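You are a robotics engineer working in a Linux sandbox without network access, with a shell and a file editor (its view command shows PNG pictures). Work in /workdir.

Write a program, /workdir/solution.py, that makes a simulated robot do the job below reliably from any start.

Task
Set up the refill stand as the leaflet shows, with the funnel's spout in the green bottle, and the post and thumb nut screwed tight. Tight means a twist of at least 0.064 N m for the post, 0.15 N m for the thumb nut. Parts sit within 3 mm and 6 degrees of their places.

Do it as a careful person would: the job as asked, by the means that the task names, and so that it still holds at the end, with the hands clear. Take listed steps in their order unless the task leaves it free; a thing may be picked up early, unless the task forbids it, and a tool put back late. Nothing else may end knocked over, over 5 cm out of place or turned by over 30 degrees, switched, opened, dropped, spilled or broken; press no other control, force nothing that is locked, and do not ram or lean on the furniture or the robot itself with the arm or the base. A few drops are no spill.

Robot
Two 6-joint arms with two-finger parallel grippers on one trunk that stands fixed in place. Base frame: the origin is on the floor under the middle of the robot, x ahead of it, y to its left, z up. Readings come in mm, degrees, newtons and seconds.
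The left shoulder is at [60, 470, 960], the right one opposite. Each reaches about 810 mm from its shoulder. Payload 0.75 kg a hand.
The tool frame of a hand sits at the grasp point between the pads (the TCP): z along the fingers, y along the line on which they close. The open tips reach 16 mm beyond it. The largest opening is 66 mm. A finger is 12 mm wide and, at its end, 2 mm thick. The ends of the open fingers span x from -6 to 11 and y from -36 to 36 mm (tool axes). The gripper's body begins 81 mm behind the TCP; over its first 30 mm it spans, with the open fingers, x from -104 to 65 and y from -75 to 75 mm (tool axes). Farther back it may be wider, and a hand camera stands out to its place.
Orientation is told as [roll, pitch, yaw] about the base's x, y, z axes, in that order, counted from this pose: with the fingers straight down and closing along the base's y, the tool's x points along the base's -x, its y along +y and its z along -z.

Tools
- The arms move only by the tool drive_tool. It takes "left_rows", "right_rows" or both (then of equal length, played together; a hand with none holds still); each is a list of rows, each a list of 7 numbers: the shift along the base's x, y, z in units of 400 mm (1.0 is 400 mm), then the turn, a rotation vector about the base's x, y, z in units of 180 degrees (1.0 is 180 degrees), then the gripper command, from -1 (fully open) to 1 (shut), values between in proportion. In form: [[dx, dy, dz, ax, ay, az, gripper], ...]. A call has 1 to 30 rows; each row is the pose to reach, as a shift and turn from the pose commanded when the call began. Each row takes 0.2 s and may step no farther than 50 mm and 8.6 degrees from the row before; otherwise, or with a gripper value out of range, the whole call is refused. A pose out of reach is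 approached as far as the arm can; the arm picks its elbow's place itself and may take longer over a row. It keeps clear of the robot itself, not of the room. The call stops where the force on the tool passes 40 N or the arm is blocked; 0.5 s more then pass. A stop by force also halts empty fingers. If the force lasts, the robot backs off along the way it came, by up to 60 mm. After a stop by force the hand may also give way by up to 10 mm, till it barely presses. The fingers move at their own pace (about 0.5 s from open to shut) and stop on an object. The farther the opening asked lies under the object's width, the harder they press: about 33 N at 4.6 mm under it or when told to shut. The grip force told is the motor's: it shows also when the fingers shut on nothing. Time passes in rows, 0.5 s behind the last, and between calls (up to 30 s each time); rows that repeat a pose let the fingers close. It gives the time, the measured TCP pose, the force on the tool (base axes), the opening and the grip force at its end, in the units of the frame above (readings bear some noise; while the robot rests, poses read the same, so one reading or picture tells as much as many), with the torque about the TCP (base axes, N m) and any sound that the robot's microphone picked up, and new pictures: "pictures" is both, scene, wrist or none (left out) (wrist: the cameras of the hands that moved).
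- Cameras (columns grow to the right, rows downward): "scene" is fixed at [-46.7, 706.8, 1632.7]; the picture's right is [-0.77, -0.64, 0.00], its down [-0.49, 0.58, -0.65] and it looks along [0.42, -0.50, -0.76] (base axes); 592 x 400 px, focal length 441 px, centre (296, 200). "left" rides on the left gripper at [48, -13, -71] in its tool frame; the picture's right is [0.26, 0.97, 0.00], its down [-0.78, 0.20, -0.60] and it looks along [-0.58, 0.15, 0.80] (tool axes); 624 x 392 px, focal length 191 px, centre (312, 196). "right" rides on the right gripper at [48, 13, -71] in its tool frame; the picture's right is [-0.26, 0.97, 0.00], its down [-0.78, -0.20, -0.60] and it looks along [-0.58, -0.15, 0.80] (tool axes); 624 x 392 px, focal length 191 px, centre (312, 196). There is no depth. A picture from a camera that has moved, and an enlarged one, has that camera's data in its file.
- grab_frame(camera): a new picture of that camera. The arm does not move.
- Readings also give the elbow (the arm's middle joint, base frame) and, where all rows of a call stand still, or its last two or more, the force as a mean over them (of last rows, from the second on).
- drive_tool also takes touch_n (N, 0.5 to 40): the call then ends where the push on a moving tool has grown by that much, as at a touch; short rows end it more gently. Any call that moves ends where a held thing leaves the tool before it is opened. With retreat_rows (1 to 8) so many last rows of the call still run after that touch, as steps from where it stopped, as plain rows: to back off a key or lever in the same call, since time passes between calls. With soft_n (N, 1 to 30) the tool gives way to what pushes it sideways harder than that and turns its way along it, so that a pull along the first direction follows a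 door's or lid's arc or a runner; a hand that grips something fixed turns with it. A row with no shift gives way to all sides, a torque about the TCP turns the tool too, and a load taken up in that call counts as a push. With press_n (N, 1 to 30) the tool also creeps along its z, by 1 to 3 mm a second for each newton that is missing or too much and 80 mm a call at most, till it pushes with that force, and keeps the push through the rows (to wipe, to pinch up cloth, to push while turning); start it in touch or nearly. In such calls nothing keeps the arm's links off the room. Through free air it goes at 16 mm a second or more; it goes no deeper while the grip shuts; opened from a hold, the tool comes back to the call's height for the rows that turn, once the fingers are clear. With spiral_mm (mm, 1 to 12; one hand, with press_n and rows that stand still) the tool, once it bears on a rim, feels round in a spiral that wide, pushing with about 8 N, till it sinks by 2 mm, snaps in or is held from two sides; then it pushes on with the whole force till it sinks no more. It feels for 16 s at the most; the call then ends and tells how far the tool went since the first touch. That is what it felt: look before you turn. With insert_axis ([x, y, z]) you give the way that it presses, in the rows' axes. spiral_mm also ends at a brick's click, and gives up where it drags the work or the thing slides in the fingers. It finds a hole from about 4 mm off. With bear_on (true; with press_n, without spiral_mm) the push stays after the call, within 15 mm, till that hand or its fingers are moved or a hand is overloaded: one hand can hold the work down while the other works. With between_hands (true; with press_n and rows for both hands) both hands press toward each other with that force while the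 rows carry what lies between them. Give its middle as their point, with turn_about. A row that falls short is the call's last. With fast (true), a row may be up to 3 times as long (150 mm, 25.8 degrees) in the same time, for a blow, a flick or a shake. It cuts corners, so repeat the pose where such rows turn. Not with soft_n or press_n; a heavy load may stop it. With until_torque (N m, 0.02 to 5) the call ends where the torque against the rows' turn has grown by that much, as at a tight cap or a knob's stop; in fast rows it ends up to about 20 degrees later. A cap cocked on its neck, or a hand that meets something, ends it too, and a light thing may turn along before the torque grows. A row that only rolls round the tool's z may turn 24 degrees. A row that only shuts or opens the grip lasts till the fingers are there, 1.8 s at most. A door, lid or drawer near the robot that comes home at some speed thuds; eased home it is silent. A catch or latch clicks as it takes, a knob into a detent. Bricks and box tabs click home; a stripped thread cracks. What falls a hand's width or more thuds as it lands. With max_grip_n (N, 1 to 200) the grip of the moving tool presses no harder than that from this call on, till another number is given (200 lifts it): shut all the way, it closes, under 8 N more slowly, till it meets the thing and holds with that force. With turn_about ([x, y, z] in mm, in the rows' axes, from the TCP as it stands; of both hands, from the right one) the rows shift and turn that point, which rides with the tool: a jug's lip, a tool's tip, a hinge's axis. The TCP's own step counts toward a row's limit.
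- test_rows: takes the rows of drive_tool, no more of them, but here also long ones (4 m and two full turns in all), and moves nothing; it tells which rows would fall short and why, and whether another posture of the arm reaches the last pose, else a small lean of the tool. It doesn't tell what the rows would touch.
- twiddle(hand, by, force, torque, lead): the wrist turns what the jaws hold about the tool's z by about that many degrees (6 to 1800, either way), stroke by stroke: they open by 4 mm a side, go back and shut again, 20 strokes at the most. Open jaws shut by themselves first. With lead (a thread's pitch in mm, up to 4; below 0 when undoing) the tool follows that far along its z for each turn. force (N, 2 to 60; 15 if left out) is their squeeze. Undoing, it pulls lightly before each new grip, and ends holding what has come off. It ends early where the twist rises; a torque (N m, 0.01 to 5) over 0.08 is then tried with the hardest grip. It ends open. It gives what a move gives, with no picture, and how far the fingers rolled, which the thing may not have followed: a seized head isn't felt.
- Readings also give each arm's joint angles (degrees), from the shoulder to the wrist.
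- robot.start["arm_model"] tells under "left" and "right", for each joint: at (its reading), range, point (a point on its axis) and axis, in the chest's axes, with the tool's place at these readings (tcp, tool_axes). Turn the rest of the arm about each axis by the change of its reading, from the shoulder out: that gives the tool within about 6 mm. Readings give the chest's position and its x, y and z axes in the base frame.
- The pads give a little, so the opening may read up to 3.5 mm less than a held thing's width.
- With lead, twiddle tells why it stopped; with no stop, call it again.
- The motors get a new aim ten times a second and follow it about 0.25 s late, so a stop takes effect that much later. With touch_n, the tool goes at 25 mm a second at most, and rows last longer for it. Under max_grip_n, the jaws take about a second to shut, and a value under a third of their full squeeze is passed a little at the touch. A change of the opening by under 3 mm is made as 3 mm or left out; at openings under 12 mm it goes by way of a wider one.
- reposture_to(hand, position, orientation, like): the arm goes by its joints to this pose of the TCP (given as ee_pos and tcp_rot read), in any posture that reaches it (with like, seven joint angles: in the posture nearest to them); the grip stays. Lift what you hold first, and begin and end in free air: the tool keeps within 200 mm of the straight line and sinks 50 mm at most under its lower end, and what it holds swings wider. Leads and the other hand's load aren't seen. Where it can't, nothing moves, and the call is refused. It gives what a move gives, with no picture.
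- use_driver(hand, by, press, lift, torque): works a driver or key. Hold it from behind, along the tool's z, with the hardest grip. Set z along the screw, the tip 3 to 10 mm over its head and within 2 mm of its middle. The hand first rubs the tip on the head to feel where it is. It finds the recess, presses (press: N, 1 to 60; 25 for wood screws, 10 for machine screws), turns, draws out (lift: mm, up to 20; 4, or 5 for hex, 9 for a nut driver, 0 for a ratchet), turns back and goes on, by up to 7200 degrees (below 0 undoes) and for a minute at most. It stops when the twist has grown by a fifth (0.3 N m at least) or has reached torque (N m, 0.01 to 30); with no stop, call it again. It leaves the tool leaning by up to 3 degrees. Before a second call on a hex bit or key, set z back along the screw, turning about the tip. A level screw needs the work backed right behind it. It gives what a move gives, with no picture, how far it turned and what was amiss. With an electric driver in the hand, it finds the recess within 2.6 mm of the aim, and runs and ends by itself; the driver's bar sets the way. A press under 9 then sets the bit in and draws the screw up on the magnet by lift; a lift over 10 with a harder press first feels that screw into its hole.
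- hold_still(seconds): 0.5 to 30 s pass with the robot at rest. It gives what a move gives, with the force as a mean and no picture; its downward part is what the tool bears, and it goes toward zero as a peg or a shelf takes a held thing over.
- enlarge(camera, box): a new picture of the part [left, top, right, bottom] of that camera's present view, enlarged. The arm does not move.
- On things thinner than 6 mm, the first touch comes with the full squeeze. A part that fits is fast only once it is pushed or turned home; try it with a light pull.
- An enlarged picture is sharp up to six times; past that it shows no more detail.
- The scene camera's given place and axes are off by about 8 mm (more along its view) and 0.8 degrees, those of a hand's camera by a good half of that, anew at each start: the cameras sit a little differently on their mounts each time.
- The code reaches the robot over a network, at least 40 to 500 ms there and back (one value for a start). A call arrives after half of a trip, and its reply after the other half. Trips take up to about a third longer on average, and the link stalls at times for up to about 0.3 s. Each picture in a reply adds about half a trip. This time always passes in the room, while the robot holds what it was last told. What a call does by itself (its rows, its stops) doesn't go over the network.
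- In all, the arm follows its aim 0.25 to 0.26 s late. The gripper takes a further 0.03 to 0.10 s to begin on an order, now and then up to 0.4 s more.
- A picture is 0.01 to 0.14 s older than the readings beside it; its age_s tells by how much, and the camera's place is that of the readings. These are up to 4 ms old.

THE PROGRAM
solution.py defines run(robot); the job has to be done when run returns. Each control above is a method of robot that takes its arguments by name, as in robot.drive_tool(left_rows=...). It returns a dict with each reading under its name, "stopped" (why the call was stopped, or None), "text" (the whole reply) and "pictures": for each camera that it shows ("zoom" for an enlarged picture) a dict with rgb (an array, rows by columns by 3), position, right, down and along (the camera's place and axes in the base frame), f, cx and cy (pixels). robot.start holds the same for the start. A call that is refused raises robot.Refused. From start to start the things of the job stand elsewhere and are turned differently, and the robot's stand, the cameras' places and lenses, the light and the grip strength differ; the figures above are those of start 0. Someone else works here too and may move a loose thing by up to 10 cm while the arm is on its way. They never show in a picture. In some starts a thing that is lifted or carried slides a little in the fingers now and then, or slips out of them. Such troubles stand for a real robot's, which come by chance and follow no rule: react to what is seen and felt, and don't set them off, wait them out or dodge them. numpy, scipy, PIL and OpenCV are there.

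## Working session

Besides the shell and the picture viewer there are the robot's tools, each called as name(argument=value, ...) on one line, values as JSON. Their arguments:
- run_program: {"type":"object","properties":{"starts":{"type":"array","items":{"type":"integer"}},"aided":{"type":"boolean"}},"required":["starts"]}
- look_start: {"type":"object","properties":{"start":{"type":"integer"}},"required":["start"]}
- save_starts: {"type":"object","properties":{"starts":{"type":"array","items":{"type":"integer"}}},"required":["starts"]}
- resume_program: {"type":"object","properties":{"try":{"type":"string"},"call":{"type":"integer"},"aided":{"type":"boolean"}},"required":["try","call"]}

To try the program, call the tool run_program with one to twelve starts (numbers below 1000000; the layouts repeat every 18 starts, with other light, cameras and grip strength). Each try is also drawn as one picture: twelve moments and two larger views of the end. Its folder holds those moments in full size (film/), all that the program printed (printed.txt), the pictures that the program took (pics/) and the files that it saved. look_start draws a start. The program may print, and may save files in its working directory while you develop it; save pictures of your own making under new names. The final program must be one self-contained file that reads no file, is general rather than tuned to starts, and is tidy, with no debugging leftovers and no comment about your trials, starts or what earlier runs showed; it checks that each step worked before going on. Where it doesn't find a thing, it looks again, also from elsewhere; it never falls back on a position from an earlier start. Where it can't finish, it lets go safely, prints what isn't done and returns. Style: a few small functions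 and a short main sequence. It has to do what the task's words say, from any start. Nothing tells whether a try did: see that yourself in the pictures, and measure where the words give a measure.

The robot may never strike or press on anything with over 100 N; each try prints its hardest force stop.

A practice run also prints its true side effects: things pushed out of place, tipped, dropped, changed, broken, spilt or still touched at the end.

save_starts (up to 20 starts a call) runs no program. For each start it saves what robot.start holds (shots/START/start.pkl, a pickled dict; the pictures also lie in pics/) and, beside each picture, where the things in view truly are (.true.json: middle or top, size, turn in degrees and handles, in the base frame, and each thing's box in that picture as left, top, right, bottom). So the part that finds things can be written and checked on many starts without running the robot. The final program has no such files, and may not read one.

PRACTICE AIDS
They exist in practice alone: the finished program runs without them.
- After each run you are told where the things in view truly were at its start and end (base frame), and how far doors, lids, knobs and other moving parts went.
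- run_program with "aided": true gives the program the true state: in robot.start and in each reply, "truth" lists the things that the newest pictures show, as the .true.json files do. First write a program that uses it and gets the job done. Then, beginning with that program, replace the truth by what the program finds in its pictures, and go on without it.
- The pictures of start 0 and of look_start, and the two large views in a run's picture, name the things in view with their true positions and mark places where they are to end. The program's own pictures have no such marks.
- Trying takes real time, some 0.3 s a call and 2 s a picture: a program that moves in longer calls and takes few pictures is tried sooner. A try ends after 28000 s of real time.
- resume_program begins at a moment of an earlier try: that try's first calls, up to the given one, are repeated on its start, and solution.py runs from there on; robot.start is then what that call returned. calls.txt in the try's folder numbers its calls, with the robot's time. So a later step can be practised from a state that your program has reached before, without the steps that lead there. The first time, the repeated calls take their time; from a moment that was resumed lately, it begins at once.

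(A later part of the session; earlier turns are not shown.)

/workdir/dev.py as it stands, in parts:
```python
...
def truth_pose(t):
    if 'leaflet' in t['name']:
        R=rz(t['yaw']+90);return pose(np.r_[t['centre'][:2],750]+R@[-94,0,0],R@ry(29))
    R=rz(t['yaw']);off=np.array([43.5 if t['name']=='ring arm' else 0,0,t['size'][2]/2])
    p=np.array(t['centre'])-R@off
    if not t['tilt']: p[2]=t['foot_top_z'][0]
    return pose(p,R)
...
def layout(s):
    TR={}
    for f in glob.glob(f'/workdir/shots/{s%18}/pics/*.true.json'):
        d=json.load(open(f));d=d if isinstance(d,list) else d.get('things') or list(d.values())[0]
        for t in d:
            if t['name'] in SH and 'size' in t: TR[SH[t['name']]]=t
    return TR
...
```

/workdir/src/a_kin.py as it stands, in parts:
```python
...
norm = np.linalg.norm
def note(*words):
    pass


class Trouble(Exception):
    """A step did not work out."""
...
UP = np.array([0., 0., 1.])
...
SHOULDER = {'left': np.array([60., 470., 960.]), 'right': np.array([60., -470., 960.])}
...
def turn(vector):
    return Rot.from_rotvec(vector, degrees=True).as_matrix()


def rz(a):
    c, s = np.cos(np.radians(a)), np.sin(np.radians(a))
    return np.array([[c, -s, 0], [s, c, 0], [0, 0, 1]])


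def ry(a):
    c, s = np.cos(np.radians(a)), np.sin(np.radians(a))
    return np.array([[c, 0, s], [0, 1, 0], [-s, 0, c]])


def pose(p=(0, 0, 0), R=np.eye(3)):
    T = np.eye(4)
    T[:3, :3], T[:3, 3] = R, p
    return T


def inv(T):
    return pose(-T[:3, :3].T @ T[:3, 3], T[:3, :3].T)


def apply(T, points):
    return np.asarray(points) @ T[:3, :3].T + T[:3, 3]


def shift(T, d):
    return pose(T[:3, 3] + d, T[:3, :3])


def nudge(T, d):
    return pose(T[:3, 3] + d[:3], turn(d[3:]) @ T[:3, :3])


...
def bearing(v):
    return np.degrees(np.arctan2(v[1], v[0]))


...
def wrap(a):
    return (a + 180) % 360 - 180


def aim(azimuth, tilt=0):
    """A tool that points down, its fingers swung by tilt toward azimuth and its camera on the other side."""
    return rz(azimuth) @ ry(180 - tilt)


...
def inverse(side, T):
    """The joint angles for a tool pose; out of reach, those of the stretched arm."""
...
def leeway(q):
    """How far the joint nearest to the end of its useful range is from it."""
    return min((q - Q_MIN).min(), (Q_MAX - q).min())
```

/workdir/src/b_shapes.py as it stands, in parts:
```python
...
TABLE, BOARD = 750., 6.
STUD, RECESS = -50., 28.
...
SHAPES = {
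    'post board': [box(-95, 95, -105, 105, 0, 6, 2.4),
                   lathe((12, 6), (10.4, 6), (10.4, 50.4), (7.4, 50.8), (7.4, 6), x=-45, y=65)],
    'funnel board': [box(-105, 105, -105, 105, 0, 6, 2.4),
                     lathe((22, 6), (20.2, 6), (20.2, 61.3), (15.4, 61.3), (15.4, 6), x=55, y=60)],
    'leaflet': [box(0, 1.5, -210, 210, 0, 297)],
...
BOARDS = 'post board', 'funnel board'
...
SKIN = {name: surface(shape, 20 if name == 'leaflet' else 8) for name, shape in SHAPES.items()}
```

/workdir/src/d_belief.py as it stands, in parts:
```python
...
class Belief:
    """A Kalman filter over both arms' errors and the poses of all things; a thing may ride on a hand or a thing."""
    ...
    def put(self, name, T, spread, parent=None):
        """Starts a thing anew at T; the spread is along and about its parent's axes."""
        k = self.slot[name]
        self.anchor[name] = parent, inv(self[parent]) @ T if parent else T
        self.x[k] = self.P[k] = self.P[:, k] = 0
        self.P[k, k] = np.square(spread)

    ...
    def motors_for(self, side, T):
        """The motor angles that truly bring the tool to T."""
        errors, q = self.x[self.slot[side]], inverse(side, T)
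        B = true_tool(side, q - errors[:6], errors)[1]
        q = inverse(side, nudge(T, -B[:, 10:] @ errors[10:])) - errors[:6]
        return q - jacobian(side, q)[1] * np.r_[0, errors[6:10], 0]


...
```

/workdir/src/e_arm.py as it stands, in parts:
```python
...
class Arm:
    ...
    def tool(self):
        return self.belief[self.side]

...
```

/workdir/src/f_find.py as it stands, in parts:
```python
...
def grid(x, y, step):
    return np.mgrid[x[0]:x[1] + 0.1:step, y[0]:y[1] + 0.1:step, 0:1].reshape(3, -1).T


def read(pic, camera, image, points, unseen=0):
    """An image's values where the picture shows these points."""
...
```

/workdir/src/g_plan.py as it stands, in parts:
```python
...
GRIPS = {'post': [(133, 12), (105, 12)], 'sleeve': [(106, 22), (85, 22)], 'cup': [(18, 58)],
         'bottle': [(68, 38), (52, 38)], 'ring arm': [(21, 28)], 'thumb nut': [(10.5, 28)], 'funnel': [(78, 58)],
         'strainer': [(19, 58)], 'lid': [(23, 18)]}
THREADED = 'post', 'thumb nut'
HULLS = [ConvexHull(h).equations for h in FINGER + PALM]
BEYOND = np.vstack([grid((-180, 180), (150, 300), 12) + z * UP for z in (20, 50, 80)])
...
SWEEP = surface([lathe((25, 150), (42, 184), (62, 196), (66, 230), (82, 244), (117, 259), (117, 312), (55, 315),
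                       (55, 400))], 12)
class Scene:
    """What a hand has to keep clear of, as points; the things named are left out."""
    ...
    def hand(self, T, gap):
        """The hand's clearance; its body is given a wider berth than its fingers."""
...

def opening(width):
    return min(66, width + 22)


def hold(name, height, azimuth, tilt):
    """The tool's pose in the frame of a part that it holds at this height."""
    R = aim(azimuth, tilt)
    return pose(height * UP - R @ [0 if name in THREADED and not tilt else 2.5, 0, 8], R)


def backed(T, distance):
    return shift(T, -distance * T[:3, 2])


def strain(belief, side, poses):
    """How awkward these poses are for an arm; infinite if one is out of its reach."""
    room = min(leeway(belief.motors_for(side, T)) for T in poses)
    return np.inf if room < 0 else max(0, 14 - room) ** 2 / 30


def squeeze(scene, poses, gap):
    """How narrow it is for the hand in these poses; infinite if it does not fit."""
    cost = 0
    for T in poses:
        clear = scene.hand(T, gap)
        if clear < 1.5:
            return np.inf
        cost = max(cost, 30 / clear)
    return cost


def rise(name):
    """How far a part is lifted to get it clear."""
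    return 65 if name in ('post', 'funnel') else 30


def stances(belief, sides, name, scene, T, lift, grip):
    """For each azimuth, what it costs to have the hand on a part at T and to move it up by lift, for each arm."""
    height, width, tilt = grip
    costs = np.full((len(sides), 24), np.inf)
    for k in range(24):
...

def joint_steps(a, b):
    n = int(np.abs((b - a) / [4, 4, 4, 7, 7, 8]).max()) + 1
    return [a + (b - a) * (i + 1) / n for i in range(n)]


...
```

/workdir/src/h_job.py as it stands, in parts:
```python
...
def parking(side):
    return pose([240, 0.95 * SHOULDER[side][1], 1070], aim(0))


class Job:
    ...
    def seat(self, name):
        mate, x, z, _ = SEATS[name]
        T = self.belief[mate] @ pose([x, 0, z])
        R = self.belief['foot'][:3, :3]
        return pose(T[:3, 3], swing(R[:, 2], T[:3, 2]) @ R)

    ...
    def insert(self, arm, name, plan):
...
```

```bash
cd /workdir && cp -r src old/src_v1 && python3 - <<'E'
from tools.sub import sub
s=open('src/g_plan.py').read()
head=s[:s.index('def opening(width):')]
tail=s[s.index('def joint_steps(a, b):'):]
mid='''def opening(width):
    return min(66, width + 22)


def hold(height, azimuth, tilt):
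    """The tool's pose in the frame of a part that it holds at this height."""
    R = aim(azimuth, tilt)
    return pose(height * UP - R @ [2.5, 0, 8], R)


def backed(T, distance):
    return shift(T, -distance * T[:3, 2])


def strain(belief, side, poses):
    """How awkward these poses are for an arm; infinite if one is out of its reach."""
    room = min(leeway(belief.motors_for(side, T)) for T in poses)
    return np.inf if room < 0 else max(0, 14 - room) ** 2 / 30


def stance(belief, sides, scene, tool, lift, gap):
    """For each arm, what it costs to come to this pose with the fingers open and to rise from it by lift."""
    if tool[2, 2] > 0.2:
        return np.full(len(sides), np.inf)
    poses = [tool, backed(tool, 50), shift(tool, lift * UP), backed(tool, 20)]
    reach, clear = np.array([strain(belief, side, poses[:3]) for side in sides]), 99
    for T in poses if reach.min() < np.inf else []:
        clear = min(clear, scene.hand(T, gap))
        if clear < 1.5:
            return reach + np.inf
    return reach + 30 / clear


def rise(name):
    """How far a part is lifted to get it clear."""
    return 65 if name in ('post', 'funnel') else 30


Plan = collections.namedtuple('Plan', 'cost side grasp width')


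def plan_move(belief, name, start, seat):
    """The easiest way for one hand to take a part from start and lower it into a seat; or None."""
    goal, sides, best = seat.pose(belief), list(SHOULDER), Plan(np.inf, None, None, None)
    ends = [(Scene(belief, name, extra=[apply(T, SKIN[name])]), T, lift)
            for T, lift in ((start, rise(name)), (goal, seat.drop + 15))]
    for tilt, (k, (height, width)) in itertools.product(LEANS, enumerate(GRIPS[name])):
        base, grasps, cost = abs(tilt) / 12 + 2 * k + 2 * (tilt < 0), [hold(height, a, tilt) for a in AZIMUTHS], 0
        if base + 6 < best.cost:
            pick, place = (np.array([stance(belief, sides, scene, T @ G, lift, opening(width)) for G in grasps])
                           for scene, T, lift in ends)
            cost = base + pick + (place if name == 'ring arm' else place.min(0))
            a, s = np.unravel_index(cost.argmin(), cost.shape)
            if cost.min() < best.cost:
                best = Plan(cost.min(), sides[s], grasps[a], width)
    return best if best.side else None


def plan_place(arm, seat):
    """The easiest pose of the tool, in the seat's frame, that has the held part in the seat."""
    belief, name = arm.belief, arm.held
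    goal, grasp = seat.pose(belief), inv(belief[name]) @ arm.tool
    scene = Scene(belief, name, extra=[apply(goal, SKIN[name])])
    options = [pose(R=rz(a)) @ grasp for a in ([0] if name == 'ring arm' else range(0, 360, 5))]
    costs = [stance(belief, [arm.side], scene, goal @ G, seat.drop + 15, opening(arm.gap))[0] for G in options]
    note('place', min(costs))
    if min(costs) == np.inf:
        raise Trouble('the %s cannot be set down as it is held' % name)
    return options[int(np.argmin(costs))]


def plan_steady(belief, side):
    """The easiest pose, in the ring arm's frame, for holding the ring while the other hand turns the thumb nut."""
    scene = Scene(belief, extra=[apply(belief['post'], SWEEP)])
    options = [shift(hold(5, a, tilt), [RECESS - STUD, 0, 0]) for a in AZIMUTHS for tilt in (-45, -55, -65, 75, 90)]
    costs = [stance(belief, [side], scene, belief['ring arm'] @ G, 0, 66)[0] + 3 * abs(G[0, 1]) for G in options]
    note('steady', min(costs))
    if min(costs) == np.inf:
        raise Trouble('the ring cannot be held')
    return options[int(np.argmin(costs))]


def plan_views(belief, side, place):
    """Poses from which a hand's camera sees a place from up to three sides."""
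    scene, poses = Scene(belief), []
    for azimuth in bearing(place - SHOULDER[side]) + np.array([-40, 0, 40]):
        for distance, tilt in itertools.product((260, 330, 400), (-15, -35, 5)):
            R = aim(azimuth, tilt)
            T = pose(place - R @ (distance * ry(-47)[:, 2] + belief.mount[side][:3, 3]), R)
            if strain(belief, side, [T]) < 3 and scene.hand(T, 66) > 25 and T[2, 3] > TABLE + 150:
                poses.append(T)
                break
    return poses


'''
head=head.replace("THREADED = 'post', 'thumb nut'\n","LEANS = 0, 10, -10, 20, -20, 30, -30, 45, -45, 60, -60, 75, -75, 90, -90\nAZIMUTHS = range(0, 360, 15)\n")
open('src/g_plan.py','w').write(head+mid+tail)
E
cat > src/g_push.py <<'E'
# ---------------------------------------------------------------- planning where the foot is pushed

# Places on the foot's sides, each with its inward direction; the lengths of a push; how hard the foot is to turn.
SIDES = np.array([[(x, 50 * s, 0), (0, -s, 0)] for x in (-66, -30, 0, 30, 66) for s in (-1, 1)]
                 + [[(85 * s, y, 0), (-s, 0, 0)] for y in (-30, 0, 30) for s in (-1, 1)], float)
LENGTHS = np.array([12, 24, 36, 50, 65])
GYRATION = 95.


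def pushed(place, direction, length):
    """The foot's pose, in its own frame, after a finger has pushed a place on its side this far."""
    R = np.eye(3)
    for _ in range(4):
        R = rz(np.degrees(length / 4 * np.cross(R @ place, direction)[2] / (GYRATION ** 2 + place @ place))) @ R
    return pose(place + direction * length - R @ place, R)


PUSHED = np.array([[pushed(*side, length) for length in LENGTHS] for side in SIDES])


def foot_gap(feet, points):
    """How far the foot, in each of these poses, is from the nearest of the points as seen from above."""
    local = (points[:, :2] - feet[..., None, :2, 3]) @ feet[..., :2, :2]
    out = np.abs(local) - SHAPES['foot'][0][1][1, :2]
    return (norm(np.maximum(out, 0), axis=-1) + np.minimum(out.max(-1), 0)).min(-1)


def awkwardness(feet, margin):
    """How far the foot is from where the right hand can screw and the left hand can serve the recess and the ring."""
    stud, recess = (feet[..., :2, 3] + x * feet[..., :2, 0] for x in (STUD, RECESS))
    yaw = np.degrees(np.arctan2(feet[..., 1, 0], feet[..., 0, 0]))
    excess = [1.5 * (np.abs(wrap(yaw - 112)) - 75), norm(stud - SHOULDER['right'][:2], axis=-1) - 530,
              norm(recess - SHOULDER['left'][:2], axis=-1) - 680, 245 - recess[..., 0]]
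    return np.maximum(np.array(excess) + margin, 0).sum(0)


def outlines(belief, names):
    """Points that cover these things as seen from above."""
    points = np.vstack([apply(belief[n], SKIN[n]) for n in names] + [np.full((1, 3), 1e4)])
    return np.unique((points * [1, 1, 0] / 6).round(), axis=0) * 6


def push_order(belief, barred):
    """The first push, as (side, length), of a short series that gets the foot to a handy place; or None."""
    foot, parts = belief['foot'], outlines(belief, [n for n in GRIPS if n in belief] + ['leaflet'] * ('leaflet' in belief))
    front = min(outlines(belief, BOARDS)[:, 0].min() - 25, outlines(belief, ['foot'])[:, 0].min() - 10)
    rims = [apply(belief[b], SKIN[b][(SKIN[b][:, 2] == 0) & (np.abs(SKIN[b][:, 1]) + np.abs(SKIN[b][:, 0]) > 90)]) for b in BOARDS]
    walls = np.vstack([parts, *rims, grid((front, front), (-400, 300), 12)])
    walls = walls[foot_gap(foot, walls[:, None]) < 170] if False else walls[norm((walls - foot[:3, 3])[:, :2], axis=1) < 260]
    return walls
E
python3 - <<'E'
import pickle,sys;sys.path.insert(0,'/workdir')
import numpy as np;np.set_printoptions(precision=2,suppress=True)
for f in ('020_start3/state0530','020_start3/state0571','020_start3/state0613','018_start3/state0221'):
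    st=pickle.load(open('/workdir/runs/%s.pkl'%f,'rb'))
    for s,a in st['arms'].items(): print(s,a['droop'],a['slack'])
E
cut -c1-170 runs/014_start12/log.txt | grep -v "look\|err" | head -40
```

```text
left [ 0.3   0.78  0.56  0.81 -0.65 -0.06] [ 1. -1.  1. -1.  1. -1.]
right [-0.12  0.78 -4.53  0.86  2.95  1.33] [ 1.   -1.   -1.    0.33  1.   -1.  ]
left [-0.23 -1.56  0.03  1.45 -0.04 -0.9 ] [ 1.   -1.   -0.33 -0.44  1.    0.74]
right [ 0.8   0.85 -2.18  0.77  0.97  2.44] [-1. -1.  1.  1.  1.  1.]
left [ 0.56  0.83  0.75  0.59 -0.71  0.28] [ 1. -1.  1.  1.  1. -1.]
right [-0.52 -0.21 -2.79  1.17  1.01  0.32] [ 1. -1. -1.  1.  1. -1.]
left [-0.1  -2.68  3.52  0.92 -4.64 -0.37] [-1. -1. -1. -1.  1.  1.]
right [ 0.07 -1.92  0.88  0.69 -1.94  0.43] [-1. -1.  1. -1.  1. -1.]
[15 16s 15r] find funnel board [0.42 0.41 0.4  0.39] 0.62
[29 34s 30r] find post board [0.72 0.72 0.72 0.72] 0.84
[29 34s 34r] find foot [0.67 0.67 0.65 0.6 ] 0.77
[29 34s 34r] left {funnelB:0.69 postB:0.86 foot:0.75}
[29 34s 34r] right {funnelB:0.76 postB:0.83 foot:0.76}
[29 34s 34r] {post:0.77}
[29 34s 37r] find leaflet [0.6  0.59 0.59 0.59] 0.80
[29 34s 38r] find cup [0.87 0.87 0.86 0.68] 0.81
[29 34s 41r] find bottle [0.73 0.72 0.67 0.55] 0.79
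[29 34s 41r] find strainer [0.86 0.85 0.52 0.46] 0.77
[29 34s 45r] find funnel [0.42 0.4  0.4  0.4 ] 0.54
[29 34s 45r] find lid [0.58 0.44 0.44 0.44] 0.67
[29 34s 47r] find sleeve [0.67 0.67 0.66 0.54] 0.84
[29 34s 49r] find ring arm [0.8  0.71 0.71 0.59] 0.82
[29 34s 50r] find thumb nut [0.72 0.31 0.29 0.26] 0.83
[40 64s 68r] 0.86
[42 66s 69r] 0.79
[42 66s 69r] at stud tool [481.21 -82.71 785.71] gap 34.10 F [1.2, 0.6, 1.1] M [-0.06, 0.04, 0.0] grip 0.10
[44 69s 72r] shut tool [480.73 -82.33 785.4 ] gap 7.20 F [0.5, 1.9, 4.1] M [-0.2, 0.12, -0.07] grip 32.70
[47 72s 75r] drag [-8.72  5.06 -0.27 -0.25  0.53  0.75] tool [472.07 -90.1  785.71] gap 7.20 F [11.1, 7.4, -5.3] M [0.0, 0.12, -0.05] grip 33.10
[50 75s 79r] drag [-15.19  10.43  -0.26  -0.22   0.81   1.6 ] tool [461.04 -97.97 785.7 ] gap 7.20 F [10.0, 5.5, -6.3] M [0.18, -0.16, -0.06] grip 33.40
[53 79s 83r] drag [-18.57  15.06  -0.99   0.15   0.73   1.96] tool [ 446.92 -105.11  786.43] gap 7.20 F [10.4, 4.4, -5.7] M [0.09, -0.02, -0.01] grip 32.80
[56 82s 87r] drag [-19.18  16.81  -1.18  -0.06   0.7    2.61] tool [ 430.03 -109.36  786.62] gap 7.20 F [10.6, 2.0, -5.7] M [0.0, 0.05, -0.02] grip 32.90
[59 85s 90r] turn [ 0.64  1.67 -0.26  0.33 -0.8  -0.26] tool [ 429.33 -111.84  787.36] gap 7.20 F [-4.0, -3.2, -1.0] M [-0.06, -0.07, 0.01] grip 32.70
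[62 88s 93r] turn [ 0.67  0.35 -0.12  0.44 -0.85  0.  ] tool [ 431.32 -112.77  787.42] gap 7.20 F [-3.5, -2.9, -1.3] M [0.01, -0.25, -0.08] grip 32.70
[65 90s 96r] turn [-0.21  0.69 -0.55  0.36 -0.8  -0.06] tool [ 432.53 -114.57  787.51] gap 7.20 F [-0.7, 0.2, -5.4] M [-0.02, -0.25, -0.05] grip 33.30
[68 93s 99r] lift [ 0.19  5.86  4.34  1.2  -1.04 -0.7 ] tool [ 432.63 -121.45  788.52] gap 7.20 F [-0.3, -0.5, -11.8] M [0.07, -0.4, 0.02] grip 33.20
[71 96s 102r] lift [ 0.23  8.37 10.53  1.75 -1.49 -0.6 ] tool [ 432.6  -123.97  788.33] gap 7.20 F [4.2, 2.2, -12.9] M [-0.07, -0.2, 0.11] grip 33.20
```

```bash
cd /workdir && python3 - <<'E'
s=open('src/g_push.py').read()
s=s[:s.index('def outlines(belief, names):')]+'''def shadow(belief, names):
    """Points that cover these things as seen from above."""
    points = np.vstack([apply(belief[n], SKIN[n]) for n in names if n in belief] + [np.full((1, 3), 1e4)])
    return np.unique((points * [1, 1, 0] / 6).round(), axis=0) * 6


def push_series(belief, barred=(), parts=tuple(GRIPS)):
    """A short series of pushes, each a (side, length), that gets the foot to a handy place; and what it falls short by."""
    foot, loose, boards = belief['foot'], shadow(belief, [*parts, 'leaflet']), shadow(belief, BOARDS)
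    front = min(boards[:, 0].min() - 30, shadow(belief, ['foot'])[:, 0].min() - 12)
    walls = np.vstack([loose, boards, grid((front, front), (-400, 300), 12)])
    walls = walls[norm((walls - foot[:3, 3])[:, :2], axis=1) < 250]
    crowd, room = cKDTree(loose[:, :2]), min(10, foot_gap(foot, walls) - 1)
    beam = [(foot, [])]
    best = awkwardness(foot, 0), awkwardness(foot, 0), []
    for depth in range(1, 10):
        options = []
        for T, series in beam:
            feet = T @ PUSHED
            near = walls[foot_gap(T, walls[:, None]) < 85]
            gaps = np.minimum.accumulate(foot_gap(feet, np.vstack([near, loose[-1:]])), axis=1)
            finger = apply(T, SIDES[:, 0] - 14 * SIDES[:, 1])[:, :2]
            reach = np.min([norm(finger - s[:2], axis=1) for s in SHOULDER.values()], axis=0)
            usable = (crowd.query(finger)[0] > 16) & (reach < 660) & (finger[:, 0] > 205)
            usable[list(barred) if depth == 1 else []] = False
            cost = awkwardness(feet, 12) + 0.5 * np.maximum(0, 22 - foot_gap(feet, np.vstack([near, loose[-1:]])))
            options += [(cost[k, n], feet[k, n], series + [(k, LENGTHS[n])])
                        for k, n in zip(*np.nonzero((gaps > room) & usable[:, None]))]
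        cells = {}
        for cost, T, series in sorted(options, key=lambda o: o[0]):
            cells.setdefault((*(T[:2, 3] // 18), bearing(T[:, 0]) // 7), (T, series))
            if (awkwardness(T, 0) > 0) * 20 + cost + 6 * depth < best[0] + (best[1] > 0) * 20:
                best = cost + 6 * depth, awkwardness(T, 0), series
            if len(cells) == 24:
                break
        beam = list(cells.values())
        if best[0] < 6 * depth + 6 and not best[1]:
            break
    return best[2], best[1]


'''
open('src/g_push.py','w').write(s)
E
cat >> dev.py <<'E'
def ideal(s,parts=True):
    B=Belief();TR=layout(s)
    if s%18==0: TR['funnel board']=dict(name='funnel board',centre=[440,185,781],yaw=-90,size=[210,210,62],tilt=0,foot_top_z=[750])
    for n,t in TR.items():
        if n in BOARDS+('leaflet',) or parts: B.put(n,truth_pose(t),[1]*6)
    for side in SHOULDER: B.motors[side]=inverse(side,parking(side))
    return B
E
cat > t10.py <<'E'
from dev import *
rng=np.random.default_rng(0)
for s in range(18):
    B=ideal(s);t=time.time();out=[];g0=foot_gap(B['foot'],shadow(B,GRIPS))
    for k in range(14):
        ser,short=push_series(B)
        if k==0: first=(len(ser),round(float(short)),round(time.time()-t,1))
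        if not ser: break
        i,L=ser[0];out.append('%d:%d'%(i,L))
        B.put('foot',nudge(B['foot']@pushed(*SIDES[i],L),rng.normal(size=6)*[3,3,0,0,0,2]),[1]*6)
    f=B['foot'];print(s,round(g0),first,out,'end',apply(f,[STUD,0,0])[:2].round(),round(bearing(f[:,0]))%360,'awk',awkwardness(f,0).round(),'gap',foot_gap(f,shadow(B,BOARDS)).round(),foot_gap(f,shadow(B,GRIPS)).round())
E
python3 t10.py
```

```text
Traceback (most recent call last):
  File "/workdir/t10.py", line 6, in <module>
    ser,short=push_series(B)
              ~~~~~~~~~~~^^^
  File "/workdir/src/g_push.py", line 56, in push_series
    near = walls[foot_gap(T, walls[:, None]) < 85]
                 ~~~~~~~~^^^^^^^^^^^^^^^^^^^
  File "/workdir/src/g_push.py", line 23, in foot_gap
    local = (points[:, :2] - feet[..., None, :2, 3]) @ feet[..., :2, :2]
             ~~~~~~~~~~~~~~^~~~~~~~~~~~~~~~~~~~~~~~
ValueError: operands could not be broadcast together with shapes (904,1,3) (1,2) 
```

```bash
cd /workdir && python3 - <<'E'
s=open('src/g_push.py').read()
s=s[:s.index('def foot_gap(')]+'''def foot_gaps(feet, points):
    """How far the foot, in each of these poses, is from each of the points as seen from above."""
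    local = (points[:, :2] - feet[..., None, :2, 3]) @ feet[..., :2, :2]
    out = np.abs(local) - SHAPES['foot'][0][1][1, :2]
    return norm(np.maximum(out, 0), axis=-1) + np.minimum(out.max(-1), 0)


def awkwardness(feet, margin=0):
    """How far the foot is from where the right hand can screw and the left hand can serve the recess and the ring."""
    stud, recess = (feet[..., :2, 3] + x * feet[..., :2, 0] for x in (STUD, RECESS))
    yaw = np.degrees(np.arctan2(feet[..., 1, 0], feet[..., 0, 0]))
    excess = [1.5 * (np.abs(wrap(yaw - 112)) - 75), norm(stud - SHOULDER['right'][:2], axis=-1) - 530,
              norm(recess - SHOULDER['left'][:2], axis=-1) - 685, 245 - recess[..., 0]]
    return np.maximum(np.array(excess) + margin, 0).sum(0)


def shadow(belief, names):
    """Points that cover these things as seen from above."""
    points = np.vstack([apply(belief[n], SKIN[n]) for n in names if n in belief] + [np.full((1, 3), 1e4)])
    return np.unique((points * [1, 1, 0] / 6).round(), axis=0) * 6


def push_series(belief, barred=()):
    """A short series of pushes, each a (side, length), that gets the foot as near to a handy place as may be."""
    foot, loose, boards = belief['foot'], shadow(belief, [*GRIPS, 'leaflet']), shadow(belief, BOARDS)
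    front = min(boards[:, 0].min() - 30, shadow(belief, ['foot'])[:, 0].min() - 12)
    walls = np.vstack([loose, boards, grid((front, front), (-400, 300), 12)])
    crowd, room = cKDTree(loose[:, :2]), min(10, foot_gaps(foot, walls).min() - 1)
    beam, best = [(foot, [])], (2 * awkwardness(foot) + 60 * (awkwardness(foot) > 0), [])
    for depth in range(1, 11):
        options, cells = [], {}
        for T, series in beam if best[0] > 10 * depth else []:
            feet, finger = T @ PUSHED, apply(T, SIDES[:, 0] - 14 * SIDES[:, 1])[:, :2]
            gaps = foot_gaps(feet, walls[foot_gaps(T, walls) < 90]).min(-1, initial=99)
            reach = np.min([norm(finger - s[:2], axis=1) for s in SHOULDER.values()], axis=0)
            usable = (crowd.query(finger)[0] > 16) & (reach < 660) & (finger[:, 0] > 205)
            usable[list(barred) if depth == 1 else []] = False
            cost = 2 * awkwardness(feet, 10) + 60 * (awkwardness(feet) > 0) + 0.6 * np.maximum(0, 22 - gaps) + 10 * depth
            allowed = np.nonzero((np.minimum.accumulate(gaps, axis=1) > room) & usable[:, None])
            options += [(cost[k, n], feet[k, n], series + [(k, LENGTHS[n])]) for k, n in zip(*allowed)]
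        for cost, T, series in sorted(options, key=lambda o: o[0]):
            if len(cells) < 30:
                cells.setdefault((*(T[:2, 3] // 18), bearing(T[:, 0]) // 7), (T, series))
                best = min(best, (cost, series))
        beam = list(cells.values())
    return best[1]


'''
open('src/g_push.py','w').write(s)
E
cat > t10.py <<'E'
from dev import *
rng=np.random.default_rng(0)
for s in range(18):
    B=ideal(s);t=time.time();out=[];g0=foot_gaps(B['foot'],shadow(B,GRIPS)).min()
    for k in range(14):
        ser=push_series(B)
        if k==0: first=(len(ser),round(time.time()-t,1))
        if not ser: break
        i,L=ser[0];out.append('%d:%d'%(i,L))
        B.put('foot',nudge(B['foot']@pushed(*SIDES[i],L),rng.normal(size=6)*[3,3,0,0,0,2]),[1]*6)
    f=B['foot'];print(s,round(g0),first,*out,'end',apply(f,[STUD,0,0])[:2].round(),round(bearing(f[:,0]))%360,'awk',awkwardness(f,0).round(),'gap',foot_gaps(f,shadow(B,BOARDS)).min().round(),foot_gaps(f,shadow(B,GRIPS)).min().round())
E
python3 t10.py
```

```text
0 66 (5, 0.2) 1:65 8:65 1:65 8:65 8:50 end [391. -86.] 46 awk 0.0 gap 32.0 32.0
1 102 (2, 0.1) 12:36 2:65 end [ 461. -144.] 152 awk 0.0 gap 24.0 41.0
2 93 (3, 0.1) 10:50 0:50 8:12 end [399. -64.] 180 awk 0.0 gap 12.0 48.0
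3 49 (0, 0.0) end [ 345. -100.] 168 awk 0.0 gap 54.0 49.0
4 84 (0, 0.0) end [ 424. -117.] 41 awk 0.0 gap 33.0 84.0
5 43 (1, 0.0) 0:36 end [ 370. -206.] 89 awk 0.0 gap 40.0 28.0
6 96 (0, 0.0) end [ 365. -101.] 91 awk 0.0 gap 31.0 96.0
7 60 (3, 0.1) 6:50 5:36 15:50 end [428. -94.] 45 awk 0.0 gap 26.0 36.0
8 57 (0, 0.0) end [ 395. -160.] 131 awk 0.0 gap 53.0 57.0
9 79 (2, 0.1) 15:65 8:50 end [326. -37.] 48 awk 0.0 gap 23.0 25.0
10 83 (2, 0.1) 1:50 8:65 end [295. -61.] 47 awk 0.0 gap 65.0 79.0
11 88 (0, 0.0) end [ 437. -125.] 153 awk 0.0 gap 42.0 88.0
12 92 (3, 0.1) 0:50 12:50 9:50 end [ 439. -114.] 178 awk 0.0 gap 61.0 104.0
13 29 (10, 0.9) 9:65 0:65 7:36 9:50 0:65 0:24 9:50 0:65 14:50 9:65 end [ 457. -138.] 166 awk 0.0 gap 58.0 64.0
14 42 (6, 0.4) 9:65 14:50 9:65 0:65 9:65 0:24 0:50 end [ 384. -112.] 178 awk 0.0 gap 76.0 60.0
15 65 (2, 0.1) 15:65 1:65 end [326. -64.] 44 awk 0.0 gap 8.0 15.0
16 -4 (3, 0.2) 15:50 8:24 1:24 8:36 end [284. -96.] 43 awk 0.0 gap 30.0 25.0
17 27 (4, 0.2) 1:65 8:65 15:50 8:65 1:65 end [359. -54.] 46 awk 0.0 gap 30.0 45.0
```

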